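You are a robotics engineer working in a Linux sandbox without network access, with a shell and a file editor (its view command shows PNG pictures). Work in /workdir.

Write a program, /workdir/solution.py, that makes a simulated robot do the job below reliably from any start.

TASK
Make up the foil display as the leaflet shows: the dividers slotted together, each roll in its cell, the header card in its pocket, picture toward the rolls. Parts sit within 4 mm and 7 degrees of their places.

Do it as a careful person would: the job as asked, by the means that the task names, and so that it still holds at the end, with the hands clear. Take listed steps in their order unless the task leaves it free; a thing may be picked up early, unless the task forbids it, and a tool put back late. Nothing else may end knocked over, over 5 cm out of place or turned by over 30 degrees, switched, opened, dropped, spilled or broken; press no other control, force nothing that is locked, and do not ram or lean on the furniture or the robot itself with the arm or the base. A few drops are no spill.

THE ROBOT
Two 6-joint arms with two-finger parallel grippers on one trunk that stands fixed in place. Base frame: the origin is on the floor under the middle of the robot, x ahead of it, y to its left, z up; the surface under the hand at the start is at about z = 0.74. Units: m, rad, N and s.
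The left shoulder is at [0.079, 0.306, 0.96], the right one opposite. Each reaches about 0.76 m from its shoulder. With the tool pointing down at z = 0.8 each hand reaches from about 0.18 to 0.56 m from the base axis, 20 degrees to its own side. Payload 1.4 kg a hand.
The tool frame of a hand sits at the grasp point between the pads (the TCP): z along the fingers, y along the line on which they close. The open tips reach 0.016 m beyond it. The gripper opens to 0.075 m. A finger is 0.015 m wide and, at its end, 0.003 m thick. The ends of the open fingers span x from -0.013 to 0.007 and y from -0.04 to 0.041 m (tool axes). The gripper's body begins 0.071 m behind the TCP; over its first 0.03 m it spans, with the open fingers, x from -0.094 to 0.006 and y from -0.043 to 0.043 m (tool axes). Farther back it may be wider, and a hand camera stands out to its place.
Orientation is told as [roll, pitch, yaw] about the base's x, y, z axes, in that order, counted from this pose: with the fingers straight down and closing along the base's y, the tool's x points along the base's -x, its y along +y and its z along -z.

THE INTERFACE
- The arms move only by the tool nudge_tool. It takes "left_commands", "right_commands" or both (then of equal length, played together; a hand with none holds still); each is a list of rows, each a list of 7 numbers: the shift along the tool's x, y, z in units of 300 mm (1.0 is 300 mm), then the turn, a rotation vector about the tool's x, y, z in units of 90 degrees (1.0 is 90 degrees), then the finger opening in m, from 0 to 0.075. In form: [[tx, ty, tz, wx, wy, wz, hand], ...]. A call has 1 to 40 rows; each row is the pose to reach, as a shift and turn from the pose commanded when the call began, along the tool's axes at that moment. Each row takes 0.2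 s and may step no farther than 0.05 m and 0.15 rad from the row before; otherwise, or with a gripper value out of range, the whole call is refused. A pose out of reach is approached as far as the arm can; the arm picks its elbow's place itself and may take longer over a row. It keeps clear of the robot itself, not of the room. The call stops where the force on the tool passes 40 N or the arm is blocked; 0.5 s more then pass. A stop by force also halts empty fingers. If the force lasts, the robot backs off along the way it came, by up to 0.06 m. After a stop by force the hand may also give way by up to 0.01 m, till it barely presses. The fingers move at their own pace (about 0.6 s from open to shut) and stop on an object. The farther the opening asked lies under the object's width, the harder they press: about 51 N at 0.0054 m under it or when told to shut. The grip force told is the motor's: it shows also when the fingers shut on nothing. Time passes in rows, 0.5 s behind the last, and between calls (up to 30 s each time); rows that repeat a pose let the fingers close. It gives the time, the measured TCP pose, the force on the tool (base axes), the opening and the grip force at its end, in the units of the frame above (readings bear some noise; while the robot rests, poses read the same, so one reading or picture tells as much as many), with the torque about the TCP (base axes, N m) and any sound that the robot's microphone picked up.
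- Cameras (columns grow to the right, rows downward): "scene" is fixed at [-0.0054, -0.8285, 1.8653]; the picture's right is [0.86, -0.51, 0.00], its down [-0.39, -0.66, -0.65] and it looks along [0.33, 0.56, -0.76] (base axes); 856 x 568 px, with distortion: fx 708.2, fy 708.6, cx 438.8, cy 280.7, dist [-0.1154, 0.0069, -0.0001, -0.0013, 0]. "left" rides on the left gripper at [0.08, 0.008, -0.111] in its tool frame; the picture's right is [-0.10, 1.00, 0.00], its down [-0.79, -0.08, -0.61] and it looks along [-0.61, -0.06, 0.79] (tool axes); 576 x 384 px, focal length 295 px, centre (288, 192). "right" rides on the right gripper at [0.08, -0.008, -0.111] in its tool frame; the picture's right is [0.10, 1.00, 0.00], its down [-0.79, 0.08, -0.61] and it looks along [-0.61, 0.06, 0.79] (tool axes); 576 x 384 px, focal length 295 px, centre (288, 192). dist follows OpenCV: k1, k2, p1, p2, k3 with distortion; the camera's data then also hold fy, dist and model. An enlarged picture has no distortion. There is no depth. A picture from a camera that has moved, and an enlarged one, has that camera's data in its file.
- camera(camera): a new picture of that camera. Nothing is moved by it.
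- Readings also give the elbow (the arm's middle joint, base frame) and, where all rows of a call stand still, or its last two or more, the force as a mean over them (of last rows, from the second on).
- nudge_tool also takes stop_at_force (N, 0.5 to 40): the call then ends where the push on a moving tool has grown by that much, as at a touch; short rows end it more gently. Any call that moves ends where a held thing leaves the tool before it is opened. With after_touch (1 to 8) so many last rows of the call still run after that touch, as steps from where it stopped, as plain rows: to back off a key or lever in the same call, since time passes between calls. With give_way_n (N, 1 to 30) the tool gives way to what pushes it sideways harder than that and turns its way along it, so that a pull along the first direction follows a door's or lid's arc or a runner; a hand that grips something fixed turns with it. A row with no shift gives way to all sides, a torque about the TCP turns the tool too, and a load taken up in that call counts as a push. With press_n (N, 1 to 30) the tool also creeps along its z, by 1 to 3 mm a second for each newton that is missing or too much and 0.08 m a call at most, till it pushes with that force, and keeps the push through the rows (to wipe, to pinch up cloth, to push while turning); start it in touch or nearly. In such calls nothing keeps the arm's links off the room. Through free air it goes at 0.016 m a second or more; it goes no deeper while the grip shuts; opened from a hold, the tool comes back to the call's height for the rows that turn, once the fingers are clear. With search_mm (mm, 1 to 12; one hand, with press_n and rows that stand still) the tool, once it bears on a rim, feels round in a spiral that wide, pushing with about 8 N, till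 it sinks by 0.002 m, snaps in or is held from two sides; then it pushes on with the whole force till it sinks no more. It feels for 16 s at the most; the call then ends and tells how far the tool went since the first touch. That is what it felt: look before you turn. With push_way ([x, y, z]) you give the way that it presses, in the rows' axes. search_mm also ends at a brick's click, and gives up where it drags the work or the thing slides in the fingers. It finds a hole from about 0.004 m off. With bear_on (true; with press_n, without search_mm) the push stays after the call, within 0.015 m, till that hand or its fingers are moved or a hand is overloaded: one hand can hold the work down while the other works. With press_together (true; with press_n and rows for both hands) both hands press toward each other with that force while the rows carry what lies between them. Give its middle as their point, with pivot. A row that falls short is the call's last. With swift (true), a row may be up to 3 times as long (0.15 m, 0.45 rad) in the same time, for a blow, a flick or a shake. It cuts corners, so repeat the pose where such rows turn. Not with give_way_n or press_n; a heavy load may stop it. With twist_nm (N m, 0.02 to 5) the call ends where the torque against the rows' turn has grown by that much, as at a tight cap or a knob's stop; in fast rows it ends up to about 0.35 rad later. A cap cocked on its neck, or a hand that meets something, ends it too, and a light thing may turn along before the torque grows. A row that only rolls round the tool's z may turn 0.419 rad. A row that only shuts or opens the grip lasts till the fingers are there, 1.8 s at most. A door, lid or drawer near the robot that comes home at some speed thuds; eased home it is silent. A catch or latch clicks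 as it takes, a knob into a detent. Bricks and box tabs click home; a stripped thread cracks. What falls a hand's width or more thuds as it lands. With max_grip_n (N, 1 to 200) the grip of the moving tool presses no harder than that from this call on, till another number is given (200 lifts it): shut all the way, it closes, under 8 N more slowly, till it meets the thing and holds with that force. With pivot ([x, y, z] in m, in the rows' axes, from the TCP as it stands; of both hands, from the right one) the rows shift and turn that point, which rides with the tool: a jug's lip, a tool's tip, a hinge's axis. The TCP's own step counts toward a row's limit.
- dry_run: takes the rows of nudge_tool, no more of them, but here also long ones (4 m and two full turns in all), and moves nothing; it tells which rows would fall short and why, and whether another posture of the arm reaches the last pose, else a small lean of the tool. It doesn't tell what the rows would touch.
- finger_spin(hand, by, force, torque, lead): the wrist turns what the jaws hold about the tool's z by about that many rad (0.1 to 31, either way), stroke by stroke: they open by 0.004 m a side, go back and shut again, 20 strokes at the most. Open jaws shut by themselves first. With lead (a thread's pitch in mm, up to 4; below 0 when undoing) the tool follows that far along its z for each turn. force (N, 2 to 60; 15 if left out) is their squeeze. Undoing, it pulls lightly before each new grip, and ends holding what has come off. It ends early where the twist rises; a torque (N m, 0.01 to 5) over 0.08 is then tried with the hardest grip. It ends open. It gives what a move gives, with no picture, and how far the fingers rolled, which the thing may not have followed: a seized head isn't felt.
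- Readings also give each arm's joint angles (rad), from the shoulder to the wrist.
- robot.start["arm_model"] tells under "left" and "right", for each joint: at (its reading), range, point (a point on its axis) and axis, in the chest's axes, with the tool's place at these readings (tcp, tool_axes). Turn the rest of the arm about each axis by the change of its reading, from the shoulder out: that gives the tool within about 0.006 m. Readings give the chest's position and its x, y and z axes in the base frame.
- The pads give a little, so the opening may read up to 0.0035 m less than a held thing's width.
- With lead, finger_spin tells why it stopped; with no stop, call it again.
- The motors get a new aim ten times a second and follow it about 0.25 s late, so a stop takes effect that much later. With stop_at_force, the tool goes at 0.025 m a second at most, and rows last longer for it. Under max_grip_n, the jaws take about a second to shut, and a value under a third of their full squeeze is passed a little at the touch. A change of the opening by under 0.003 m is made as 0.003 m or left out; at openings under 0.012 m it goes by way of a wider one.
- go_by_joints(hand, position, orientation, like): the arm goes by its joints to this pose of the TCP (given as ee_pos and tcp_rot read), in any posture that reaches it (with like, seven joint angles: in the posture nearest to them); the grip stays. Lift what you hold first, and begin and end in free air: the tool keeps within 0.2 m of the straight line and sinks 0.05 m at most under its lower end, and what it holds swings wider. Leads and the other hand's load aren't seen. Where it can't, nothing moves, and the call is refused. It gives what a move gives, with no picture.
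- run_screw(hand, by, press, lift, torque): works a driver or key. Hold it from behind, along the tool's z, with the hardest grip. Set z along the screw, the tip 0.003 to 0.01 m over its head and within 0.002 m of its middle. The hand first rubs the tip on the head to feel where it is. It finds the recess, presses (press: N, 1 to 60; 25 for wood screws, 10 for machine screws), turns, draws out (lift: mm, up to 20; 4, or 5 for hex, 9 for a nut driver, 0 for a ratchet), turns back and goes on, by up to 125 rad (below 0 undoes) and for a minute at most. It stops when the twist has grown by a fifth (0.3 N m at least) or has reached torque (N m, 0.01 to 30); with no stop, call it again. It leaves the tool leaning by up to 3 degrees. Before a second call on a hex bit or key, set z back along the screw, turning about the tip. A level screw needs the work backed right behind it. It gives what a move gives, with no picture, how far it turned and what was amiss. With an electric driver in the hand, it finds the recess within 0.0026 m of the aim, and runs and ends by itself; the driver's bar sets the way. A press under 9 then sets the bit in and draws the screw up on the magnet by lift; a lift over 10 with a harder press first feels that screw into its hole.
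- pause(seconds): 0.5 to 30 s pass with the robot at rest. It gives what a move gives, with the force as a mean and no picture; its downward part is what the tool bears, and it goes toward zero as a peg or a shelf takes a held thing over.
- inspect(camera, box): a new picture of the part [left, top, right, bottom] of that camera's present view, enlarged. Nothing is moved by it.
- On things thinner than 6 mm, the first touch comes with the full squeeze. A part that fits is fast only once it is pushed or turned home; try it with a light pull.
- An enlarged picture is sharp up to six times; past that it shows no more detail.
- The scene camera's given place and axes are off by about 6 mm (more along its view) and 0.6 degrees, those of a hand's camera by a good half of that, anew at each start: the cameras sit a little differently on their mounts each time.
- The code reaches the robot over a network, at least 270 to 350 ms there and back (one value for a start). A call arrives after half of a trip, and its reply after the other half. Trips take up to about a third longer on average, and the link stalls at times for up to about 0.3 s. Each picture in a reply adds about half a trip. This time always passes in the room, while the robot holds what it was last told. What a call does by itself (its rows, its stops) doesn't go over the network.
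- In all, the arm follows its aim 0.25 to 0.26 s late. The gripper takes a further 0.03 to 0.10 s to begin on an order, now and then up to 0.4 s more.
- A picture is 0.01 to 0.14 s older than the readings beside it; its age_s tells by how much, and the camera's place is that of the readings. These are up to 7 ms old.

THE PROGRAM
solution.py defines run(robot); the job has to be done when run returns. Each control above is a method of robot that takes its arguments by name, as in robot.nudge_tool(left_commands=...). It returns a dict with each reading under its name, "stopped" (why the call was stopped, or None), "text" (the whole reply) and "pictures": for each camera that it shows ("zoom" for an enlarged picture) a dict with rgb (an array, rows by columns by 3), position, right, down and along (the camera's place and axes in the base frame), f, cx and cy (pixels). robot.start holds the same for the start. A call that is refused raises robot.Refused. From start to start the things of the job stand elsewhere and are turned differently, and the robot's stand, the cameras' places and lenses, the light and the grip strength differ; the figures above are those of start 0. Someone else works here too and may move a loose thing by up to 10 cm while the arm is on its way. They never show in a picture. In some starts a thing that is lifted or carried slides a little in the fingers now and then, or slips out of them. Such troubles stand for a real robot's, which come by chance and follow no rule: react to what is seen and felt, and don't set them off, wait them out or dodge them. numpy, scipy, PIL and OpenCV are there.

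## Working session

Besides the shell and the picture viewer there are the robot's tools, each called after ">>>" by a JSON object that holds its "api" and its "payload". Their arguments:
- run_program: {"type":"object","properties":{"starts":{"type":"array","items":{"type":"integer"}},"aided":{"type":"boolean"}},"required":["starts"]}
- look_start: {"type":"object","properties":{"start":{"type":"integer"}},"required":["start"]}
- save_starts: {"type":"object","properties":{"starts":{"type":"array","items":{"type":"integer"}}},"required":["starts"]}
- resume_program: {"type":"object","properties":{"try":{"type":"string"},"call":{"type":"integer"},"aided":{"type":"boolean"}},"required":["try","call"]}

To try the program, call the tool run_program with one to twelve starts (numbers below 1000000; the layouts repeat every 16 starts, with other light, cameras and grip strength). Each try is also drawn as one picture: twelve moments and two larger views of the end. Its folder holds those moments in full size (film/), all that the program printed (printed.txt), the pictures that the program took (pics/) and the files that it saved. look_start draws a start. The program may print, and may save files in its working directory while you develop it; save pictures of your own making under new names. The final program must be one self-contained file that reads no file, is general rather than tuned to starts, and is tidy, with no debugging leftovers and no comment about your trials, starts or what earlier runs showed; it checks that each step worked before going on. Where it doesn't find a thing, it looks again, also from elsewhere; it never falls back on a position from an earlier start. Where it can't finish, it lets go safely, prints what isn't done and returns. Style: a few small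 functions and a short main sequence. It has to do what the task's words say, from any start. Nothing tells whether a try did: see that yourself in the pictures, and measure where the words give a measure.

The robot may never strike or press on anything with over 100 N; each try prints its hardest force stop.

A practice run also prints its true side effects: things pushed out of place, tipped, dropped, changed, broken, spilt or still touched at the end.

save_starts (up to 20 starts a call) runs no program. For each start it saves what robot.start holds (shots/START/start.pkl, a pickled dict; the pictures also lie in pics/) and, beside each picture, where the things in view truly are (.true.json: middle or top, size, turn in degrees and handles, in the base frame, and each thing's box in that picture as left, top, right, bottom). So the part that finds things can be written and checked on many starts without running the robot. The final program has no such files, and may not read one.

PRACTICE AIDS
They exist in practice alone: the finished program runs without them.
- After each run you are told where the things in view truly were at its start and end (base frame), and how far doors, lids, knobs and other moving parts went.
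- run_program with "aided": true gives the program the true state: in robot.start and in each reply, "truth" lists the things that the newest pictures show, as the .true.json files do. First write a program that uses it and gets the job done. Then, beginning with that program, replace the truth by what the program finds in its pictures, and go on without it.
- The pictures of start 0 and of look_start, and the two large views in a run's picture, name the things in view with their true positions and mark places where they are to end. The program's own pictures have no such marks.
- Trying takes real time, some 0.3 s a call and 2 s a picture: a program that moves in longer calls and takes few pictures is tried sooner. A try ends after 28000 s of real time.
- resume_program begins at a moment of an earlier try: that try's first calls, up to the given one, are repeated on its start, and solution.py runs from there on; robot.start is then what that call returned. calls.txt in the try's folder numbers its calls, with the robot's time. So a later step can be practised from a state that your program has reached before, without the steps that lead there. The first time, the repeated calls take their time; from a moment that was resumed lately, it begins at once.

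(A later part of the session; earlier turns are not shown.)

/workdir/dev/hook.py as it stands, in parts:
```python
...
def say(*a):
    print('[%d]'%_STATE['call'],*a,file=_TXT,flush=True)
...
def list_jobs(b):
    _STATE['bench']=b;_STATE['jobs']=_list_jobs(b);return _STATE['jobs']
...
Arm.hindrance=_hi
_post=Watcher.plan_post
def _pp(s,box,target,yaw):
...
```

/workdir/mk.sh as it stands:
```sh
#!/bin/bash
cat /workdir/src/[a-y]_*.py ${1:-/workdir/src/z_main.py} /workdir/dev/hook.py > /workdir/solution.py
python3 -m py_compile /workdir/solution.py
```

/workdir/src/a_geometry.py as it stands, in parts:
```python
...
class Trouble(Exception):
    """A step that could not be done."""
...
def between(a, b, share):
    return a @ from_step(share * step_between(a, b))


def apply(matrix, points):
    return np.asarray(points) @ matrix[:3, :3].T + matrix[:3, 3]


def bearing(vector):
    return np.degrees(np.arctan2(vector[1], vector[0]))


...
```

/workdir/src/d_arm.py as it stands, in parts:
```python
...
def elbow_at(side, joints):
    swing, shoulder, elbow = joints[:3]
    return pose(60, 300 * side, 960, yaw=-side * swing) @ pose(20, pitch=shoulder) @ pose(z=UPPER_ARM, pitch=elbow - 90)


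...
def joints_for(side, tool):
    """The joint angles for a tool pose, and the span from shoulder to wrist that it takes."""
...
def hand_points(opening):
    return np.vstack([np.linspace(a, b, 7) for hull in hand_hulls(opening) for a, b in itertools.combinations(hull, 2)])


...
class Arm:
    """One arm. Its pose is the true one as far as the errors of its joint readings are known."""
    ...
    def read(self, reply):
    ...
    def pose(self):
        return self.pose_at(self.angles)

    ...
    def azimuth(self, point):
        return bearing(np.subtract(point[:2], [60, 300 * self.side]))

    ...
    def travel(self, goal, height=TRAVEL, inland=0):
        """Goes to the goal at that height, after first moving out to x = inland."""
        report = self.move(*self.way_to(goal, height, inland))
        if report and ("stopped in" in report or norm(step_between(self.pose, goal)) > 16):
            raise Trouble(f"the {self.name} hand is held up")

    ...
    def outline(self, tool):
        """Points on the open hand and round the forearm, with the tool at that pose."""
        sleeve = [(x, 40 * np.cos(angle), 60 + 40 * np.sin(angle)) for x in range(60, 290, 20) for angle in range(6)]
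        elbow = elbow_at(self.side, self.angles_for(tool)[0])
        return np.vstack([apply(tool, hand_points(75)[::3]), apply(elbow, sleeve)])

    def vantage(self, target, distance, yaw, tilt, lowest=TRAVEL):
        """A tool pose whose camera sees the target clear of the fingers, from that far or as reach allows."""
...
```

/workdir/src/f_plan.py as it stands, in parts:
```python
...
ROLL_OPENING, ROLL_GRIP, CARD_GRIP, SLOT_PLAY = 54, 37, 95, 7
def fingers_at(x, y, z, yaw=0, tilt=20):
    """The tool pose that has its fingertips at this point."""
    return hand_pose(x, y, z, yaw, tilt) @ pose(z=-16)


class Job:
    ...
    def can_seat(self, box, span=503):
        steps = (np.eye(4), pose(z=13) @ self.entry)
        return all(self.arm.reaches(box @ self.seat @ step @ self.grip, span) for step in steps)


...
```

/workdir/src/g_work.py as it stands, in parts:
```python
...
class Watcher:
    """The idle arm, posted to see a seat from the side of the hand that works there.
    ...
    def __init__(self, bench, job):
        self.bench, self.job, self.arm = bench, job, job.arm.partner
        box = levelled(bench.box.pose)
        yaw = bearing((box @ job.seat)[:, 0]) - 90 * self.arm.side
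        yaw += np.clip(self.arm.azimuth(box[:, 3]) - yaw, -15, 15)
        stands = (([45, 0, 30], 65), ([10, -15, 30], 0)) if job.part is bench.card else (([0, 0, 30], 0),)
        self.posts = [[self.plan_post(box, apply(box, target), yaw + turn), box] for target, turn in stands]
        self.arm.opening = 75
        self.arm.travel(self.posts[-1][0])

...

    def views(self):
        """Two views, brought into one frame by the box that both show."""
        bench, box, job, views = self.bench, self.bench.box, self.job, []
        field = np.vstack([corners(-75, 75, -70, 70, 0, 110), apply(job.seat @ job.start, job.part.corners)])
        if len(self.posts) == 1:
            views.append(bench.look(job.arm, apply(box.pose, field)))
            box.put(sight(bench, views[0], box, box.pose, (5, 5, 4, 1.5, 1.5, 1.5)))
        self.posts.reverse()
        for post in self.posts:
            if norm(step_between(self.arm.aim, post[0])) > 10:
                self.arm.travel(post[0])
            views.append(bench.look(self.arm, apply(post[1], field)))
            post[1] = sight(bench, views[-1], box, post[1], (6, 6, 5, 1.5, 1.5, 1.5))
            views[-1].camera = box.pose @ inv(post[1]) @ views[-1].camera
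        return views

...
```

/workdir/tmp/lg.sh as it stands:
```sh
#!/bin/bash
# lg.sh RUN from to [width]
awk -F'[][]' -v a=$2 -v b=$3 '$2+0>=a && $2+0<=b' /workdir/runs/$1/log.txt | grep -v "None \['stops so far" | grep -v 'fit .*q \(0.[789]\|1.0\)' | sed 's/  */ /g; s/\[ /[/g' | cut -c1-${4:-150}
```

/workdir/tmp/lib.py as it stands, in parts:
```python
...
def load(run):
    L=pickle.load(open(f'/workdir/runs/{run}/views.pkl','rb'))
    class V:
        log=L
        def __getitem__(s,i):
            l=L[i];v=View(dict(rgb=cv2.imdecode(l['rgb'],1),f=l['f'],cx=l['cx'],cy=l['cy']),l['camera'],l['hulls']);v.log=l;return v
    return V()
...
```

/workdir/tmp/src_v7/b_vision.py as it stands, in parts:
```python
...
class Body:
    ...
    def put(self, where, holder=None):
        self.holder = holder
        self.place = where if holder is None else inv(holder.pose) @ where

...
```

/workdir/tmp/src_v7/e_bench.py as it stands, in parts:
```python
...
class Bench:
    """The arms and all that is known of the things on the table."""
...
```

```bash
cd /workdir/tmp; cat > w7.py <<'E'
from lay2 import *
import pickle,collections,re
D=pickle.load(open('/workdir/runs/048_start0/pairs.pkl','rb'))
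H=hand_points(75)[::3]
rows=[]
for n,T,g,t in D:
    hit='other arm' in t
    if not hit and g>60: continue
    E={s:elbow_at(s,joints_for(s,T[s])[0]) for s in T}
    best=None
    for s in T:
        h=apply(T[-s],H);q=apply(inv(E[s]),h)
        line=np.linspace([0,0,0],[245,0,60],30);d=cdist(q,line);i,k=np.unravel_index(d.argmin(),d.shape)
        if best is None or d.min()<best[0]: best=(d.min(),s,line[k,0],q[i],H[i])
    hh=cdist(apply(T[1],H),apply(T[-1],H)).min()
    rows.append((best[0],hit,n,g,hh,best[1:]))
rows.sort(key=lambda r:r[0])
for r in rows:
    if r[1]: print('%.0f'%r[0],r[1],r[2],'g %.0f hh %.0f'%r[3:5],r[5])
for lo in range(20,100,5): print(lo,[(s,sum(r[1] for r in rows if lo<=r[0]<lo+5 and r[5][0]==s),sum(1 for r in rows if lo<=r[0]<lo+5 and r[5][0]==s)) for s in(1,-1)])
E
python3 w7.py
```

```text
25 True divider 1 g 11 hh 95 (1, np.float64(101.37931034482759), array([105.9,  -6.1,   1.1]), array([-96. ,  71.5, -71. ]))
28 True divider 2 g 12 hh 46 (1, np.float64(152.0689655172414), array([158.7, -13.4,  14. ]), array([-96. ,  71.5, -71. ]))
28 True divider 2 g 11 hh 80 (1, np.float64(126.72413793103449), array([129.8, -26.1,  20.8]), array([-96. ,  71.5, -64.7]))
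28 True divider 2 g 16 hh 70 (1, np.float64(135.17241379310346), array([136. , -20.7,  13.6]), array([-96. ,  71.5, -71. ]))
29 True divider 2 g 11 hh 61 (1, np.float64(143.6206896551724), array([145.8, -23.1,  17.9]), array([-96. ,  71.5, -64.7]))
31 True divider 2 g 15 hh 48 (1, np.float64(143.6206896551724), array([145.4, -25.1,  16.7]), array([-96. ,  71.5, -67.8]))
33 True divider 2 g 14 hh 51 (1, np.float64(143.6206896551724), array([149.1, -28.7,  19.6]), array([-96. ,  71.5, -55.2]))
36 True divider 1 g 15 hh 98 (1, np.float64(109.82758620689656), array([115.6, -23. ,   0.1]), array([-96. ,  71.5, -71. ]))
36 True blue roll g 11 hh 17 (-1, np.float64(194.31034482758622), array([197.8,  32.1,  31.8]), array([-96. , -71.5, -64.7]))
36 True blue roll g 13 hh 12 (-1, np.float64(211.20689655172413), array([220.2,  27.7,  29.9]), array([-96. , -71.5, -71. ]))
38 True divider 2 g 21 hh 76 (1, np.float64(135.17241379310346), array([139.8, -31.2,  12.8]), array([-96. ,  71.5, -64.7]))
38 True blue roll g 11 hh 13 (-1, np.float64(228.10344827586206), array([223.1,  32.7,  73.8]), array([-96. , -71.5, -52. ]))
39 True divider 1 g 21 hh 85 (1, np.float64(109.82758620689656), array([117.6, -27.4,  -0. ]), array([-96. ,  71.5, -71. ]))
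44 True divider 2 g 24 hh 94 (1, np.float64(126.72413793103449), array([128.1, -43.5,  31.5]), array([-96. ,  71.5, -52. ]))
44 True divider 2 g 22 hh 107 (1, np.float64(101.37931034482759), array([ 97.4, -42.4,  34. ]), array([-96. ,  71.5, -52. ]))
44 True divider 2 g 23 hh 81 (1, np.float64(143.6206896551724), array([142.6, -43.1,  26.7]), array([-96. ,  71.5, -52. ]))
48 True blue roll g 11 hh 9 (-1, np.float64(245.0), array([252.8,  42.6,  39.9]), array([-96. , -71.5, -67.8]))
51 True divider 2 g 32 hh 55 (1, np.float64(135.17241379310346), array([141.1, -44.8,   9.5]), array([-96. ,  71.5, -67.8]))
52 True divider 1 g 39 hh 116 (1, np.float64(92.93103448275862), array([ 99.3, -47. ,   1.3]), array([-96. ,  71.5, -55.2]))
54 True divider 1 g 37 hh 122 (1, np.float64(101.37931034482759), array([108.9, -51.8,  11.5]), array([-96. ,  71.5, -52. ]))
54 True divider 2 g 26 hh 65 (1, np.float64(143.6206896551724), array([153.1, -42.5,   2.8]), array([-96. ,  71.5, -71. ]))
55 True divider 1 g 25 hh 75 (1, np.float64(109.82758620689656), array([117.8, -42.4,  -7.4]), array([-96. ,  71.5, -71. ]))
59 True divider 1 g 42 hh 118 (1, np.float64(92.93103448275862), array([ 97.2, -57.6,  11.2]), array([-96. ,  71.5, -52. ]))
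59 True divider 1 g 34 hh 82 (1, np.float64(126.72413793103449), array([132.9, -51.9,   3.3]), array([-96. ,  71.5, -71. ]))
61 True divider 1 g 35 hh 70 (1, np.float64(109.82758620689656), array([117.3, -52.2,  -3. ]), array([-96. ,  71.5, -64.7]))
62 True divider 1 g 41 hh 133 (1, np.float64(101.37931034482759), array([ 97.8, -61.8,  25.1]), array([-96. ,  71.5, -52. ]))
63 True header card g 46 hh 144 (1, np.float64(67.58620689655173), array([ 71.4, -56.3, -11.9]), array([-96. ,  71.5, -71. ]))
64 True header card g 35 hh 131 (1, np.float64(59.13793103448276), array([ 74.2, -40.4, -32.9]), array([-96. ,  71.5, -71. ]))
65 True divider 1 g 34 hh 97 (1, np.float64(126.72413793103449), array([135.7, -52.8,  -6.6]), array([-96. ,  71.5, -55.2]))
70 True header card g 46 hh 133 (1, np.float64(50.689655172413794), array([ 60.3, -60.1, -22. ]), array([-96. ,  71.5, -71. ]))
72 True blue roll g 11 hh 7 (-1, np.float64(245.0), array([287.2,  56.4,  44.1]), array([-96. , -59.7, -64.7]))
82 True header card g 55 hh 128 (1, np.float64(59.13793103448276), array([ 74.1, -67.1, -29.3]), array([-96. ,  71.5, -71. ]))
20 [(1, 1, 1), (-1, 0, 0)]
25 [(1, 4, 4), (-1, 0, 0)]
30 [(1, 2, 2), (-1, 0, 0)]
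35 [(1, 3, 3), (-1, 3, 5)]
40 [(1, 3, 3), (-1, 0, 6)]
45 [(1, 0, 6), (-1, 1, 14)]
50 [(1, 4, 12), (-1, 0, 18)]
55 [(1, 3, 12), (-1, 0, 16)]
60 [(1, 4, 13), (-1, 0, 17)]
65 [(1, 2, 18), (-1, 0, 22)]
70 [(1, 0, 18), (-1, 1, 25)]
75 [(1, 0, 22), (-1, 0, 29)]
80 [(1, 1, 30), (-1, 0, 30)]
85 [(1, 0, 45), (-1, 0, 39)]
90 [(1, 0, 30), (-1, 0, 32)]
95 [(1, 0, 14), (-1, 0, 24)]
```

```bash
cd /workdir; cp -r src tmp/src_v8; cat > dev/x22.py <<'E'

def run(robot):
    import pickle
    b=Bench(robot);J=list_jobs(b)
    B=pickle.load(open('/workdir/tmp/boxes.pkl','rb'))
    C=((430,0),(470,0),(430,15),(470,15),(430,30),(470,30),(430,45),(470,45))
    for i in (1,2,6,7,8,9,14,15):
      box=B[i];say('LAYOUT',i,box[:2,3],'%.0f'%bearing(box[:,0]))
      for j in [J[k] for k in(0,1,2,7,10,11,13)]:
        w=j.arm.partner
        if j.part.is_round:
            for t in range(20,56,5):
                j.grip=fingers_at(0,0,ROLL_GRIP,tilt=t)
                if j.can_seat(box,495):break
        work=[box@j.seat@pose(z=z)@j.grip for z in(j.entry[2,3]+25,-5)]
        yaw=bearing((box@j.seat)[:,0])-90*w.side;yaw+=np.clip(w.azimuth(box[:,3])-yaw,-15,15)
        j.arm.opening=0.;w.opening=75.
        for target,turn in (([45,0,30],65),([10,-15,30],0)) if j.part is b.card else (([0,0,30],0),):
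          o=[]
          for d,out in C:
            try: p=w.vantage(apply(box,target),d,yaw+turn-out*w.side,28)
            except Trouble: o.append('   --     ');continue
            g=min(cdist(w.outline(p),j.arm.outline(k)).min() for k in work)
            r='XX'
            for spare in(45,30,15,0):
                t=robot.dry_run(**j.arm.rows(work),**w.rows([pose(.65*spare,-.75*spare*w.side)@p]*2))['text']
                if 'fall short' not in t: r='%2d'%spare;break
                if 'other arm' not in t: r='??';say('     ',t[:200]);break
            o.append('%s/%3d/%3d'%(r,g,bearing((inv(box@j.seat)@p)[:,2])))
          say('   %-10s'%j.part.name[:10],*o)
E
./mk.sh dev/x22.py
```

```text
(no output)
```

>>> {"api": "run_program", "payload": {"starts": [0], "aided": true}}

```text
start 0: the program ran to its end; ended at 233 s after 647 calls; force stops 0; side effects: none; picture: runs/049_start0/film.png
truly, at the start (base frame, m): display box middle [0.467, -0.068, 0.762], turned -76.0 degrees; slotted divider middle [0.436, 0.237, 0.766], turned -94.0 degrees; slotted divider middle [0.481, 0.233, 0.766], turned -94.0 degrees; slotted divider middle [0.526, 0.23, 0.766], turned -94.0 degrees; slotted divider middle [0.571, 0.227, 0.766], turned -94.0 degrees; header card middle [0.613, 0.224, 0.821], turned -94.0 degrees; gold foil roll middle [0.456, -0.346, 0.772], turned -104.0 degrees; silver foil roll middle [0.386, -0.201, 0.772], turned -101.0 degrees; orange foil roll middle [0.628, -0.21, 0.772], turned -84.0 degrees; red foil roll middle [0.331, -0.389, 0.772], turned -82.0 degrees; pink foil roll middle [0.608, -0.15, 0.772], turned -75.0 degrees; purple foil roll middle [0.545, -0.216, 0.772], turned -58.0 degrees; blue foil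 roll middle [0.311, -0.168, 0.772], turned -101.0 degrees; green foil roll middle [0.596, -0.386, 0.772], turned -122.0 degrees; black foil roll middle [0.45, -0.208, 0.772], turned -118.0 degrees; small letter t block middle [0.37, 0.49, 0.752], turned -98.0 degrees
truly, at the end (base frame, m): display box middle [0.467, -0.068, 0.762], turned -76.0 degrees; slotted divider middle [0.436, 0.237, 0.766], turned -94.0 degrees; slotted divider middle [0.481, 0.233, 0.766], turned -94.0 degrees; slotted divider middle [0.526, 0.23, 0.766], turned -94.0 degrees; slotted divider middle [0.571, 0.227, 0.766], turned -94.0 degrees; header card middle [0.613, 0.224, 0.821], turned -94.0 degrees; gold foil roll middle [0.456, -0.346, 0.772], turned -104.0 degrees; silver foil roll middle [0.386, -0.201, 0.772], turned -101.0 degrees; orange foil roll middle [0.628, -0.21, 0.772], turned -84.0 degrees; red foil roll middle [0.331, -0.389, 0.772], turned -82.0 degrees; pink foil roll middle [0.608, -0.15, 0.772], turned -75.0 degrees; purple foil roll middle [0.545, -0.216, 0.772], turned -58.0 degrees; blue foil roll middle [0.311, -0.168, 0.772], turned -101.0 degrees; green foil roll middle [0.596, -0.386, 0.772], turned -122.0 degrees; black foil roll middle [0.45, -0.208, 0.772], turned -118.0 degrees; small letter t block middle [0.37, 0.49, 0.752], turned -98.0 degrees
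```

```bash
cd /workdir; cut -d']' -f2- runs/049_start0/log.txt | cut -c1-170
```

```text
 LAYOUT 1 [426.  19.] 26
    divider 1  45/ 93/105 45/121/105 45/ 79/120 45/113/120 45/ 68/135 45/102/135 45/ 61/150 45/ 96/150
    divider 2  45/ 54/105 45/ 87/105 45/ 43/120 45/ 77/120 45/ 44/135 45/ 77/135 45/ 47/150 45/ 79/150
    divider 3  45/ 58/ 67 45/152/ 67 45/ 81/ 71 45/ 87/ 52 45/ 60/ 60 45/ 89/ 60 45/ 58/ 67 45/152/ 67
    red roll   45/ 44/-105 45/ 72/-105 45/ 22/-120 45/ 51/-120 45/ 11/-135 45/ 41/-135 45/ 21/-149 45/ 53/-149
    blue roll  15/ 19/-105 45/ 48/-105 30/ 14/-120 45/ 43/-120 45/ 26/-135 45/ 48/-135 45/ 17/-149 45/ 49/-149
    green roll 45/ 54/-105 45/ 84/-105 45/ 50/-120 45/ 84/-120 45/ 58/-135 45/ 86/-135 45/ 54/-149 45/ 89/-149
    header car 45/ 64/153 45/137/153 45/ 67/144 45/ 91/144 45/ 64/151 45/113/151 45/109/159 45/120/103
    header car 45/119/105 45/157/105 45/113/120 45/148/120 45/106/135 45/132/135 45/ 93/150 45/119/150
 LAYOUT 2 [402.  30.] 9
    divider 1  45/ 70/105 45/ 89/105 45/ 79/120 45/113/120 45/ 68/135 45/102/135 45/ 61/150 45/ 96/150
    divider 2  45/ 43/105 45/ 64/105 45/ 43/120 45/ 77/120 45/ 44/135 45/ 77/135 45/ 47/150 45/ 79/150
    divider 3  45/ 63/ 75 45/ 94/ 75 45/ 68/ 90 45/ 97/ 83 45/ 67/ 87 45/160/ 87 45/ 63/ 77 45/ 95/ 77
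    red roll   45/ 55/-92 45/ 63/-92 45/ 39/-107 45/ 68/-107 30/ 20/-122 45/ 49/-122 30/ 10/-137 45/ 41/-137
    blue roll  15/ 32/-92 30/ 35/-92 45/ 18/-107 45/ 47/-107 30/ 15/-122 45/ 44/-122 30/ 23/-137 45/ 47/-137
    green roll 45/ 62/-92 45/ 65/-92 45/ 53/-107 45/ 83/-107 45/ 51/-122 45/ 85/-122 45/ 57/-137 45/ 86/-137
    header car 45/ 65/169 45/114/169 45/ 89/177 45/114/169 45/ 65/161 45/ 88/161 45/ 66/168 45/ 90/168
    header car 45/106/105 45/128/105 45/113/120 45/148/120 45/106/135 45/132/135 45/ 93/150 45/119/150
 LAYOUT 6 [396.  70.] -9
    divider 1  XX/ 25/105 XX/ 43/105 45/ 55/120 30/ 79/120 45/ 68/135 45/102/135 45/ 61/150 45/ 96/150
    divider 2  XX/ 14/105 XX/ 28/105  0/ 43/120 30/ 67/120 45/ 44/135 45/ 77/135 45/ 47/150 45/ 79/150
    divider 3  45/ 68/ 75 45/ 98/ 75 45/ 69/ 90 45/103/ 90 45/ 59/105 45/113/105 45/ 74/112 45/ 91/104
    red roll   15/ 35/-74 30/ 39/-74 45/ 63/-90 45/ 94/-90 30/ 44/-105 45/ 73/-105 45/ 26/-120 45/ 99/-120
    blue roll  XX/  6/-74 45/ 10/-74  0/ 33/-90 45/ 61/-90 15/ 19/-105 45/ 48/-105  0/ 14/-120 45/ 82/-120
    green roll 30/ 22/-74  0/ 28/-74 45/ 63/-90 45/ 88/-90 45/ 54/-105 45/ 84/-105 45/ 50/-120 45/122/-120
       right hand would fall short: row 1, 2 (row 1: joint 4 at its end (1 is at the shoulder); short by 0.003 m and 0.017 rad; no clear posture reaches the last pose fro
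       right hand would fall short: row 1, 2 (row 1: joint 4 at its end (1 is at the shoulder); short by 0.006 m and 0.035 rad; no clear posture reaches the last pose fro
    header car 45/ 65/170 45/ 90/170 45/ 59/-175 45/ 83/-175 ??/110/-160 45/125/-166 ??/ 75/-163 45/ 88/178
    header car XX/ 55/105 15/ 70/105 45/ 87/120 45/108/120 45/106/135 45/132/135 45/ 93/150 45/119/150
 LAYOUT 7 [419.  67.] 9
    divider 1  15/ 59/105 45/ 80/105 45/ 79/120 45/109/120 45/ 68/135 45/102/135 45/ 61/150 45/ 96/150
    divider 2  15/ 39/105 45/ 56/105 45/ 43/120 45/ 77/120 45/ 44/135 45/ 77/135 45/ 47/150 45/ 79/150
       right hand would fall short: row 1, 2 (row 1: joint 4 at its end (1 is at the shoulder); short by 0.008 m and 0.052 rad; no clear posture reaches the last pose fro
    divider 3  45/ 64/ 75 45/ 95/ 75 ??/ 68/ 90 45/172/ 89 45/ 67/ 87 45/143/ 87 45/ 64/ 78 45/ 96/ 78
    red roll   45/ 54/-86 45/ 56/-86 45/ 49/-101 45/ 76/-101 45/ 28/-116 45/ 61/-116 45/ 19/-131 45/ 54/-131
    blue roll  15/ 30/-86 15/ 33/-86 15/ 22/-101 45/ 51/-101 30/ 15/-116 45/ 42/-116 15/ 24/-131 45/ 52/-131
    green roll 30/ 59/-86 45/ 59/-86 45/ 56/-101 45/ 86/-101 45/ 50/-116 45/ 83/-116 45/ 57/-131 45/ 86/-131
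       right hand would fall short: row 1, 2 (row 1: joint 4 at its end (1 is at the shoulder); short by 0.004 m and 0.017 rad; no clear posture reaches the last pose fro
    header car 45/ 65/169 45/114/169 ??/110/177 45/114/169 45/ 65/161 45/ 88/161 45/ 66/169 45/114/169
    header car 45/ 95/105 45/116/105 45/113/120 45/148/120 45/106/135 45/132/135 45/ 93/150 45/119/150
 LAYOUT 8 [401.  21.] 11
    divider 1  45/ 74/105 45/ 94/105 45/ 79/119 45/113/119 45/ 68/135 45/102/135 45/ 61/150 45/ 96/150
    divider 2  45/ 45/105 45/ 69/105 45/ 43/119 45/ 77/119 45/ 44/135 45/ 77/135 45/ 47/150 45/ 79/150
    divider 3  45/ 62/ 75 45/ 93/ 75 45/ 91/ 90 45/117/ 83 45/ 66/ 86 45/ 93/ 68 45/ 62/ 76 45/ 93/ 76
    red roll   45/ 55/-95 45/ 63/-95 45/ 34/-110 45/ 63/-110 30/ 18/-125 45/ 47/-125 30/ 11/-140 45/ 42/-140
    blue roll  15/ 28/-95 15/ 32/-95 15/ 16/-110 45/ 45/-110 30/ 16/-125 45/ 47/-125 30/ 20/-140 45/ 45/-140
    green roll 45/ 60/-95 45/ 65/-95 45/ 52/-110 45/ 83/-110 45/ 52/-125 45/ 86/-125 45/ 55/-140 45/ 86/-140
    header car 45/ 65/169 45/138/170 45/110/177 45/114/168 45/ 64/159 45/ 88/159 45/ 66/167 45/113/167
    header car 45/112/105 45/134/105 45/113/119 45/148/119 45/106/135 45/132/135 45/ 93/150 45/119/150
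 LAYOUT 9 [367.  55.] 10
    divider 1  30/ 72/105 45/ 98/105 45/ 79/120 45/113/120 45/ 68/135 45/102/135 45/ 61/149 45/ 96/149
    divider 2  30/ 49/105 45/ 70/105 45/ 43/120 45/ 77/120 45/ 44/135 45/ 77/135 45/ 47/149 45/ 79/149
    divider 3  45/ 63/ 75 45/ 95/ 75 45/ 69/ 90 45/145/ 90 45/ 89/ 97 45/122/ 88 45/ 64/ 79 45/ 96/ 79
    red roll   15/ 16/-93  0/ 15/-93 45/ 37/-108 45/ 41/-108 45/ 19/-123 45/ 48/-123 45/ 10/-138 45/ 41/-138
    blue roll  XX/  3/-93 XX/  2/-93 45/ 17/-108 30/ 23/-108 15/ 16/-123 45/ 45/-123 15/ 22/-138 45/ 46/-138
    green roll  0/ 15/-93 15/ 17/-93 45/ 53/-108 45/ 63/-108 45/ 51/-123 45/ 85/-123 45/ 56/-138 45/ 86/-138
    header car 45/ 65/169 45/ 90/169 45/ 64/177 45/162/177 45/ 86/-178 45/ 88/162 45/ 65/170 45/ 90/170
    header car 45/107/105 45/129/105 45/113/120 45/148/120 45/106/135 45/132/135 45/ 93/149 45/119/149
 LAYOUT 14 [358. 112.] 13
    divider 1  30/ 63/105 45/ 88/105 45/ 79/119 45/113/119 45/ 68/135 45/102/135 45/ 61/150 45/ 96/150
    divider 2  15/ 47/105 30/ 72/105 45/ 43/119 45/ 77/119 45/ 44/135 45/ 77/135 45/ 47/150 45/ 79/150
    divider 3  45/ 63/ 74 45/ 96/ 74 45/ 70/ 90 45/124/ 90 45/105/ 97 45/123/ 89 45/ 64/ 80 45/ 98/ 80
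    red roll   30/  3/-90 45/ 59/-120  0/  2/-105  0/  5/-105 30/ 26/-120 45/ 59/-120 30/ 19/-135 45/ 57/-123
    blue roll  XX/  1/-90 45/ 43/-120 XX/  4/-105 XX/  7/-105 15/ 14/-120 45/ 43/-120 15/ 26/-135 45/ 46/-123
    green roll XX/  3/-90 45/ 84/-120 15/  9/-105 15/ 20/-105 45/ 50/-120 45/ 84/-120 45/ 58/-135 45/ 85/-123
       right hand would fall short: row 1, 2 (row 1: joint 4 at its end (1 is at the shoulder); short by 0.009 m and 0.052 rad; no clear posture reaches the last pose fro
       right hand would fall short: row 1, 2 (row 1: joint 4 at its end (1 is at the shoulder); short by 0.005 m and 0.035 rad; no clear posture reaches the last pose fro
    header car 45/ 65/169 45/ 90/169 ??/ 64/178 45/137/178 ??/107/-178 45/ 89/163 45/ 65/171 45/ 90/171
    header car 45/ 97/105 45/119/105 45/113/119 45/148/119 45/106/135 45/132/135 45/ 93/150 45/119/150
 LAYOUT 15 [394.   6.] 25
    divider 1  45/ 95/105 45/126/105 45/ 79/120 45/113/120 45/ 68/135 45/102/135 45/ 61/150 45/ 96/150
    divider 2  45/ 54/105 45/ 87/105 45/ 43/120 45/ 77/120 45/ 44/135 45/ 77/135 45/ 47/150 45/ 79/150
    divider 3  45/ 58/ 74 45/109/ 68 45/ 58/ 71 45/ 88/ 53 45/ 59/ 61 45/ 88/ 61 45/ 57/ 68 45/131/ 68
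    red roll   45/ 44/-105 45/ 72/-105 45/ 22/-120 45/ 51/-120 30/ 11/-135 45/ 41/-135 45/ 21/-150 45/ 53/-150
    blue roll  15/ 19/-105 45/ 48/-105 30/ 14/-120 45/ 43/-120 45/ 26/-135 45/ 48/-135 45/ 17/-150 45/ 49/-150
    green roll 45/ 54/-105 45/ 84/-105 45/ 50/-120 45/ 84/-120 45/ 58/-135 45/ 86/-135 45/ 54/-150 45/ 89/-150
    header car 45/ 88/162 45/112/153 45/ 66/145 45/ 91/145 45/ 64/152 45/ 88/152 45/ 64/160 45/125/105
    header car 45/119/105 45/157/105 45/113/120 45/148/120 45/106/135 45/132/135 45/ 93/150 45/119/150
```

```bash
cd /workdir; python3 - <<'E'
import re
p='src/g_work.py';s=open(p).read()
a=s.index('        self.posts = [[self.plan_post');b=s.index('    def views(self):')
s=s[:a]+'''        self.arm.opening, self.posts = 75, []
        for target, turn in stands:
            self.posts.append([self.plan_post(box, apply(box, target), yaw + turn), box])
        self.arm.travel(self.posts[-1][0])

    def room_at(self, post, work):
        """How clear, up to 40 mm, a post and the way from the one before keep of the other hand's poses."""
        arm, worker = self.arm, self.job.arm
        way = [between(last, post, share) for last, _ in self.posts for share in (0.5, 0.75)] + [post]
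        gap = min(cdist(arm.outline(own), worker.outline(other)).min() for own in way for other in work)
        nearer = [pose(26, -30 * arm.side) @ own for own in way for _ in work]
        report = arm.robot.dry_run(**arm.rows(nearer), **worker.rows(work * len(way)))["text"]
        return min(gap, 40) - 40 * ("would meet" in report)

    def plan_post(self, box, target, yaw):
        """The first post that keeps well clear of the working arm, or else the clearest."""
        job, options = self.job, []
        work = [box @ job.seat @ pose(z=z) @ job.grip for z in (job.entry[2, 3] + 15, 0)]
        for outward, distance in itertools.product((0, 15, 30, 45), (430, 470)):
            with contextlib.suppress(Trouble):
                post = self.arm.vantage(target, distance, yaw - outward * self.arm.side, 28)
                options.append((self.room_at(post, work), post))
                if options[-1][0] == 40:
                    break
        if not options:
            raise Trouble(f"the {self.arm.name} camera cannot get to see the box")
        return max(options, key=lambda option: option[0])[1]

'''+s[b:]
open(p,'w').write(s)
p='dev/hook.py';s=open(p).read()
s=s[:s.index('_post=Watcher.plan_post')]+'''_post=Watcher.plan_post;_room=Watcher.room_at
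def _ra(s,post,work):
    r=_room(s,post,work);_STATE.setdefault('rooms',[]).append(int(r));return r
Watcher.room_at=_ra
def _pp(s,box,target,yaw):
    _STATE['rooms']=[];p=_post(s,box,target,yaw);j=s.job
    say('post',j.part.name[:9],p[:3,3],'dist %.0f turn %.0f'%(norm((p@s.arm.mount)[:3,3]-target),bearing(p[:,2])-yaw),_STATE['rooms']);return p
Watcher.plan_post=_pp
'''
open(p,'w').write(s)
E
cat > dev/x23.py <<'E'

def run(robot):
    import pickle
    b=Bench(robot);J=list_jobs(b);rng=np.random.default_rng(2)
    B=pickle.load(open('/workdir/tmp/boxes.pkl','rb'))
    Arm.travel=lambda s,*a,**k:None
    for i in (6,6,6,7,9,9,9,14,14,14,14,2,8,15,11,4):
      while 1:
        box=B[i]@pose(*rng.normal(0,12,2),yaw=rng.normal(0,5))
        if all(j.can_seat(box,506) for j in list_jobs(b)):break
      b.box.put(box);say('LAYOUT',i,box[:2,3],'%.0f'%bearing(box[:,0]))
      for j in [J[k] for k in(0,1,2,4,7,10,11,13)]:
        if j.part.is_round:
            for t in range(20,56,5):
                j.grip=fingers_at(0,0,ROLL_GRIP,tilt=t)
                if j.can_seat(box,495):break
        j.arm.opening=0.;t=time.time()
        Watcher(b,j)
      say('%.2f'%(time.time()-t))
E
./mk.sh dev/x23.py
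```

```text
(no output)
```

>>> {"api": "run_program", "payload": {"starts": [0], "aided": true}}

```text
start 0: the program ran to its end; ended at 101 s after 256 calls; force stops 0; side effects: none; picture: runs/050_start0/film.png
truly, at the start (base frame, m): display box middle [0.467, -0.068, 0.762], turned -76.0 degrees; slotted divider middle [0.436, 0.237, 0.766], turned -94.0 degrees; slotted divider middle [0.481, 0.233, 0.766], turned -94.0 degrees; slotted divider middle [0.526, 0.23, 0.766], turned -94.0 degrees; slotted divider middle [0.571, 0.227, 0.766], turned -94.0 degrees; header card middle [0.613, 0.224, 0.821], turned -94.0 degrees; gold foil roll middle [0.456, -0.346, 0.772], turned -104.0 degrees; silver foil roll middle [0.386, -0.201, 0.772], turned -101.0 degrees; orange foil roll middle [0.628, -0.21, 0.772], turned -84.0 degrees; red foil roll middle [0.331, -0.389, 0.772], turned -82.0 degrees; pink foil roll middle [0.608, -0.15, 0.772], turned -75.0 degrees; purple foil roll middle [0.545, -0.216, 0.772], turned -58.0 degrees; blue foil roll middle [0.311, -0.168, 0.772], turned -101.0 degrees; green foil roll middle [0.596, -0.386, 0.772], turned -122.0 degrees; black foil roll middle [0.45, -0.208, 0.772], turned -118.0 degrees; small letter t block middle [0.37, 0.49, 0.752], turned -98.0 degrees
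truly, at the end (base frame, m): display box middle [0.467, -0.068, 0.762], turned -76.0 degrees; slotted divider middle [0.436, 0.237, 0.766], turned -94.0 degrees; slotted divider middle [0.481, 0.233, 0.766], turned -94.0 degrees; slotted divider middle [0.526, 0.23, 0.766], turned -94.0 degrees; slotted divider middle [0.571, 0.227, 0.766], turned -94.0 degrees; header card middle [0.613, 0.224, 0.821], turned -94.0 degrees; gold foil roll middle [0.456, -0.346, 0.772], turned -104.0 degrees; silver foil roll middle [0.386, -0.201, 0.772], turned -101.0 degrees; orange foil roll middle [0.628, -0.21, 0.772], turned -84.0 degrees; red foil roll middle [0.331, -0.389, 0.772], turned -82.0 degrees; pink foil roll middle [0.608, -0.15, 0.772], turned -75.0 degrees; purple foil roll middle [0.545, -0.216, 0.772], turned -58.0 degrees; blue foil roll middle [0.311, -0.168, 0.772], turned -101.0 degrees; green foil roll middle [0.596, -0.386, 0.772], turned -122.0 degrees; black foil roll middle [0.45, -0.208, 0.772], turned -118.0 degrees; small letter t block middle [0.37, 0.49, 0.752], turned -98.0 degrees
```

```bash
cd /workdir; cut -d']' -f2- runs/050_start0/log.txt | grep -v '\[40\]' | sed 's/  */ /g'| cut -c1-170
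```

```text
 LAYOUT 6 [397.3 63.4] -11
 post divider 1 [ 233.6 -37.1 1000.8] dist 428 turn 30 [-18, 0, 0, 0, 40]
 post divider 2 [ 233.6 -37.1 1000.8] dist 428 turn 30 [-27, -14, 0, 0, 40]
 post red roll [283.9 219.5 999.9] dist 428 turn -15 [0, 0, 40]
 post blue roll [ 267.6 243.8 1026.9] dist 468 turn -15 [-29, -28, -6, 40]
 post green rol [283.9 219.5 999.9] dist 428 turn -15 [-11, -9, 40]
 post header ca [ 220. -8. 1000.8] dist 428 turn 15 [0, 0, 40]
 1.84
 LAYOUT 6 [393.6 79.8] -8
 post divider 1 [ 236.3 -30.5 1000.8] dist 428 turn 30 [-14, 0, 0, 0, 40]
 post divider 2 [ 236.3 -30.5 1000.8] dist 428 turn 30 [-22, -8, 0, 0, 40]
 post red roll [271. 228.6 999.9] dist 428 turn -15 [0, 0, 40]
 post blue roll [ 253.2 251.9 1026.9] dist 468 turn -15 [-29, -29, -6, 40]
 post green rol [271. 228.6 999.9] dist 428 turn -15 [-11, -10, 40]
 post header ca [ 221. -2.2 1000.8] dist 428 turn 15 [0, 0, 40]
 1.90
 LAYOUT 6 [391.3 82.6] -11
 post divider 1 [ 180. 16.4 1027.8] dist 468 turn 15 [-22, -3, 0, 40]
 post divider 2 [ 228.5 -19.4 1000.8] dist 428 turn 30 [15, -12, 0, 0, 40]
 post red roll [276.5 237.6 999.9] dist 428 turn -15 [0, 0, 40]
 post blue roll [ 260. 261.8 1026.9] dist 468 turn -15 [-28, -26, -6, 40]
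 post green rol [276.5 237.6 999.9] dist 428 turn -15 [-11, -8, 40]
 post header ca [ 187.1 -0.1 1027.8] dist 468 turn 15 [0, 0, 0, 40]
 2.05
 LAYOUT 7 [416.6 57. ] 11
 post blue roll [ 266.5 220.7 1026.9] dist 468 turn -15 [-6, -6, 16, 40]
 0.73
 LAYOUT 9 [364.7 61.2] 7
 post divider 1 [ 156.5 -14.2 1027.8] dist 468 turn -0 [0, 40]
 post divider 2 [ 206.5 -47.9 1000.8] dist 428 turn 15 [0, 0, 40]
 post red roll [243.4 211.1 999.9] dist 428 turn -15 [-21, -22, 40]
 post blue roll [ 275.4 264.6 1026.9] dist 468 turn -30 [-38, -35, 16, -15, -24, 40]
 post green rol [243.4 211.1 999.9] dist 428 turn -15 [-24, -17, 40]
 0.75
 LAYOUT 9 [370.4 44.7] 14
 post red roll [ 235.6 221.3 1026.9] dist 468 turn -15 [-4, -3, 26, 40]
 post blue roll [ 235.6 221.3 1026.9] dist 468 turn -15 [-33, -25, -28, 40]
 post green rol [252.6 197.5 999.9] dist 428 turn -15 [-4, 0, 40]
 0.75
 LAYOUT 9 [368.5 59.3] 12
 post red roll [ 240.4 217.6 1041.8] dist 468 turn -15 [-22, -24, 33, 40]
 post blue roll [ 278.8 262.5 1026.9] dist 468 turn -30 [-34, -37, -26, 22, -18, 40]
 post green rol [246.9 208.9 999.9] dist 428 turn -15 [-20, -15, 40]
 0.76
 LAYOUT 14 [344.1 118.4] 23
 post gold roll [ 235.7 312.3 1026.9] dist 468 turn -30 [34, 40]
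 post red roll [ 235.7 312.3 1026.9] dist 468 turn -30 [-29, 40]
 post blue roll [ 235.7 312.3 1026.9] dist 468 turn -30 [-13, 40]
 0.73
 LAYOUT 14 [367.5 115.8] 18
 post gold roll [ 253.5 306.4 1026.9] dist 468 turn -30 [17, 40]
 post red roll [ 253.5 306.4 1026.9] dist 468 turn -30 [-36, 40]
 post blue roll [ 253.5 306.4 1026.9] dist 468 turn -30 [-37, 40]
 post green rol [ 253.5 306.4 1026.9] dist 468 turn -30 [-38, 40]
 0.71
 LAYOUT 14 [365.9 116.4] 14
 post divider 1 [ 169.2 14.6 1027.8] dist 468 turn 0 [0, 40]
 post divider 2 [ 223.2 -12.3 1000.8] dist 428 turn 15 [0, 0, 40]
 post gold roll [ 252.1 307.2 1026.9] dist 468 turn -30 [18, 40]
 post red roll [ 252.1 307.2 1026.9] dist 468 turn -30 [-34, 40]
 post blue roll [ 252.1 307.2 1026.9] dist 468 turn -30 [-39, 40]
 post green rol [ 252.1 307.2 1026.9] dist 468 turn -30 [-35, 40]
 0.92
 LAYOUT 14 [352.4 113.7] 22
 post gold roll [ 243.7 307.4 1026.9] dist 468 turn -30 [35, 40]
 post red roll [ 243.7 307.4 1026.9] dist 468 turn -30 [-28, 40]
 post blue roll [ 243.7 307.4 1026.9] dist 468 turn -30 [-15, 40]
 0.84
 LAYOUT 2 [395. 15.8] 6
 post blue roll [ 262.9 194.4 1026.9] dist 468 turn -15 [-7, -3, -24, 40]
 0.74
 LAYOUT 8 [413. 20.5] 18
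 post blue roll [ 234.6 152.9 1026.9] dist 468 turn 0 [-19, 40]
 0.73
 LAYOUT 15 [367.9 8.8] 30
 post blue roll [ 171.8 113.2 1026.9] dist 468 turn -0 [-23, 40]
 0.70
 LAYOUT 11 [423.6 64. ] 29
 post blue roll [ 264.2 218.7 1026.9] dist 468 turn -15 [-23, -15, -24, 40]
 0.76
 LAYOUT 4 [418.1 64.9] 26
 post blue roll [ 265.2 226. 1026.9] dist 468 turn -15 [-22, -14, -25, 40]
 0.84
```

```bash
cd /workdir; grep -n "stopped in" runs/047_start70/log.txt | cut -c1-200; grep -n "stopped in" runs/047_start{54,62,78}/log.txt | cut -c1-200; tmp/lg.sh 047_start73 120 152 190 | grep -v "fit "
```

```text
497:[679] TEXT stopped in row 14 (left hand): the force on the tool passed its limit at 45 N (the readings are from after the stop); the commanded pose is now the measured one ['stopped in row 14 (lef
[125] lead divider 1 54 [5.7 2.4 1.5 -0.9 0. 0.4] grip [6.6 -0.2 1.8 -0.6 -0.3 0. ] F 1.6
[128] lead divider 1 54 [0.3 -0.2 -0.4 -0.3 0.3 -0.4] grip [6.8 -0.4 2.1 -0.9 -0.4 -0. ] F 5.4
[129] mv l 12 to [405.1 53.5 811.4] miss [4.4 8.3 7.5] dj [0.5 -0.9 -0.9 2.1 4. 0. ] span 378 F [-3.7 -7.2 18.5] w 1.9 j [32.4 34.6 98.5 32.9 67.9 -58.7]
[131] lead divider 1 39 [-5. 3.8 7.3 2. 3. -0.5] grip [6.7 -0.5 2.1 -0.8 -0.3 -0. ] F 18.5
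[132] mv l 16 to [401.7 49.4 804.5] miss [7.5 13.3 9.5] dj [0.7 -1.5 -0.8 2.4 7.3 0.3] span 377 F [-4.2 -9.6 29.9] w 1.9 j [31.7 35.7 98.9 31.6 64.3 -58.2]
[134] lead divider 1 39 [-5.9 7.9 7.3 2.3 2.4 0.4] grip [6.6 -0.4 2. -0.8 -0.3 -0.1] F 29.9
[135] mv l 18 to [394. 44.6 798. ] miss [15.8 19.7 11.8] dj [0.6 -1.9 -1.3 2.6 10.5 0.2] span 376 F [-6.1 -9. 38. ] w 1.9 j [31.5 36.8 99.3 31.2 61. -58.3]
[137] lead divider 1 39 [-8. 9.2 6.4 2.3 2.5 0.4] grip [6.6 -0.5 2. -1. -0.4 -0.2] F 38.0
[138] mv l 19 to [390.5 45. 797. ] miss [19.2 22.4 11.4] dj [0.4 -2. -1. 2. 10.9 -0.6] span 375 F [-3. -7.3 35.2] w 1.9 j [31.9 36.7 99.5 31.6 61.5 -58. ]
[140] lead divider 1 39 [-10.8 9.3 4.7 2.7 3.5 0.1] grip [6.7 -0.5 1.9 -0.9 -0.3 -0. ] F 35.2
[141] mv l 20 to [389.8 45.8 798.8] miss [19.1 22.1 10.3] dj [0.4 -1.8 -0.8 1.8 10.5 -1.2] span 376 F [-0.7 -6.5 32.3] w 1.9 j [31.9 36.5 99.3 32.3 61.8 -57.7]
[143] lead divider 1 39 [-11.6 8.5 4.8 2.7 3.5 -0.2] grip [6.8 -0.4 1.8 -0.8 -0.4 0. ] F 32.3
[144] mv l 20 to [389.6 45.4 799.9] miss [20. 23.9 9.3] dj [0.4 -2. -0.3 1.2 10.9 -1.8] span 377 F [0.3 -4.5 30.4] w 1.9 j [32. 36.5 98.9 32.7 61.9 -57.3]
[146] lead divider 1 39 [-13.1 8.6 3.6 2.9 4. -0.3] grip [6.9 -0.3 1.8 -0.8 -0.4 0. ] F 30.4
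[147] mv l 21 to [390.3 45.1 802.3] miss [18.7 22.5 9.4] dj [0.2 -1.6 -0.9 2. 10.3 -1.7] span 378 F [-0.6 -4.7 29.1] w 1.9 j [32. 36.3 98.6 33.1 62. -57. ]
[149] lead divider 1 39 [-12.8 7.4 4. 1.9 3.8 0.1] grip [6.8 -0.3 1.8 -0.8 -0.3 0. ] F 29.1
[150] TEXT stopped in row 14 (left hand): the force on the tool passed its limit at 40 N (the readings are from after the stop); the commanded pose is now the measured one ['stopped in row 1
[151] mv l 18 to [390.3 44.3 785.9] miss [27.2 27.8 27.4] dj [-0.1 -4.6 0. 1.8 12. -2.6] span 378 F [-2.1 -4.9 5.9] w 1.9 j [33.1 38.6 98.6 31.3 64.3 -56.5]
```

```bash
cd /workdir; tmp/lg.sh 047_start70 660 690 220; tail -30 runs/047_start70/printed.txt | cut -c1-200
```

```text
[662] search box 206 0.68 [400. 42.] -8
[662] fit box [206] q 0.45 moved [2.5 7.6 1.7 0.4 -0.5 -0.7] 6.7s
[662] post [372.4 -141.5 999.1] dist 428 turn 0 gap 60
[662] post [216.5 13. 999.1] dist 428 turn -0 gap 46
[665] HIND left 3 [270. 320. 990.] [469.8 32.3 923.1] left hand would fall short: row 17, 18 (row 17: the arm would meet the other arm; short by 0.013 m and 0.07 rad; no clear posture reaches the last pos
[666] HIND left 4 [270. 320. 990.] [469.8 32.3 923.1] left hand would fall short: row 18, 19 (row 18: the arm would meet the other arm; short by 0.013 m and 0.052 rad; no clear posture reaches the last po
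[667] HIND left 4 [270. 320. 990.] [469.8 32.3 923.1] left hand would fall short: row 20, 21 (row 20: the arm would meet the other arm; short by 0.012 m and 0.07 rad; no clear posture reaches the last pos
[668] HIND left 3 [270. 320. 990.] [469.8 32.3 923.1] left hand would fall short: row 20, 21 (row 20: the arm would meet the other arm; short by 0.013 m and 0.07 rad; no clear posture reaches the last pos
[673] HIND right 3 [216.5 -47. 1024.1] [216.5 13. 999.1] right hand would fall short: row 3 (row 3: the arm would meet the other arm; short by 0.014 m and 0.0 rad; no clear posture reaches the last pose from
[674] HIND right 4 [216.5 -47. 1024.1] [216.5 13. 999.1] right hand would fall short: row 4 (row 4: the arm would meet the other arm; short by 0.014 m and 0.0 rad; no clear posture reaches the last pose from
[675] HIND right 4 [216.5 -47. 1024.1] [216.5 13. 999.1] right hand would fall short: row 6, 7 (row 6: the arm would meet the other arm; short by 0.015 m and 0.0 rad; no clear posture reaches the last pose f
[676] HIND right 3 [216.5 -47. 1024.1] [216.5 13. 999.1] right hand would fall short: row 6, 7 (row 6: the arm would meet the other arm; short by 0.016 m and 0.0 rad; no clear posture reaches the last pose f
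[676] TROUBLE the right hand has no free way
[679] TEXT stopped in row 14 (left hand): the force on the tool passed its limit at 45 N (the readings are from after the stop); the commanded pose is now the measured one ['stopped in row 14 (left hand): the force on th
[680] mv l 17 to [489.3 53.8 850.5] miss [4.3 -8.9 54.2] dj [0.1 -4.3 -4.3 4.5 -1.2 -0.1] span 449 F [0.9 -1.8 5. ] w 2.3 j [33.3 43.5 72.4 39.9 95.8 4.1]
[687] search rest 207 0.88 [452. 292.] -5
[687] fit rest [207] q 0.12 moved [-6.6 -2. -11.8 5.7 0.6 0.6] 1.2s
[687] push rest [32.2 -0.3 0. 0. 0. 0.8]
[690] search box 208 0.69 [400. 42.] -8
[690] fit box [208] q 0.48 moved [6.6 6.8 1.7 0.1 -0.9 -0. ] 4.4s
[690] push box [39. -16.4 0. 0. 0. -25.4]
Trying again: the red roll is not where it was.
Trying again: the right hand has no free way.
Trying again: the right hand has no free way.
Trying again: the right hand has no free way.
Trying again: the right hand has no free way.
Trying again: the right hand has no free way.
Trying again: the right hand has no free way.
Stopped: the header card could not be put in.
Not put in: header card.
```

```bash
cd /workdir; for r in runs/04[3457]_start*; do grep -h "lead" $r/log.txt | awk -v r=$(basename $r) '{f=$NF; if (f>16 || f<-16) print r, $0}' ; done | sed 's/  */ /g; s/\[ /[/g' | grep -v " -1 \[" | awk '{print $1,$2,$4,$5,$6,$NF}' | head -70; cat runs/04[3457]_start*/log.txt | grep -c lead
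```

```text
043_start42 [400] purple roll 30 16.2
043_start42 [489] green roll 30 18.7
044_start39 [490] green roll 30 18.9
044_start42 [517] green roll 30 19.9
045_start48 [514] black roll 30 19.6
045_start54 [523] black roll 30 18.7
045_start55 [212] divider 4 10 16.2
045_start59 [206] divider 4 10 17.9
045_start63 [519] black roll 30 18.5
047_start48 [499] blue roll 30 24.7
047_start48 [577] black roll 30 20.1
047_start66 [525] green roll 30 22.2
047_start73 [131] divider 1 39 18.5
047_start73 [134] divider 1 39 29.9
047_start73 [137] divider 1 39 38.0
047_start73 [140] divider 1 39 35.2
047_start73 [143] divider 1 39 32.3
047_start73 [146] divider 1 39 30.4
047_start73 [149] divider 1 39 29.1
047_start73 [166] divider 1 39 21.7
047_start73 [169] divider 1 39 27.2
047_start73 [172] divider 1 39 27.7
047_start73 [175] divider 1 39 26.3
047_start73 [178] divider 1 39 25.8
047_start73 [181] divider 1 39 22.6
2891
```

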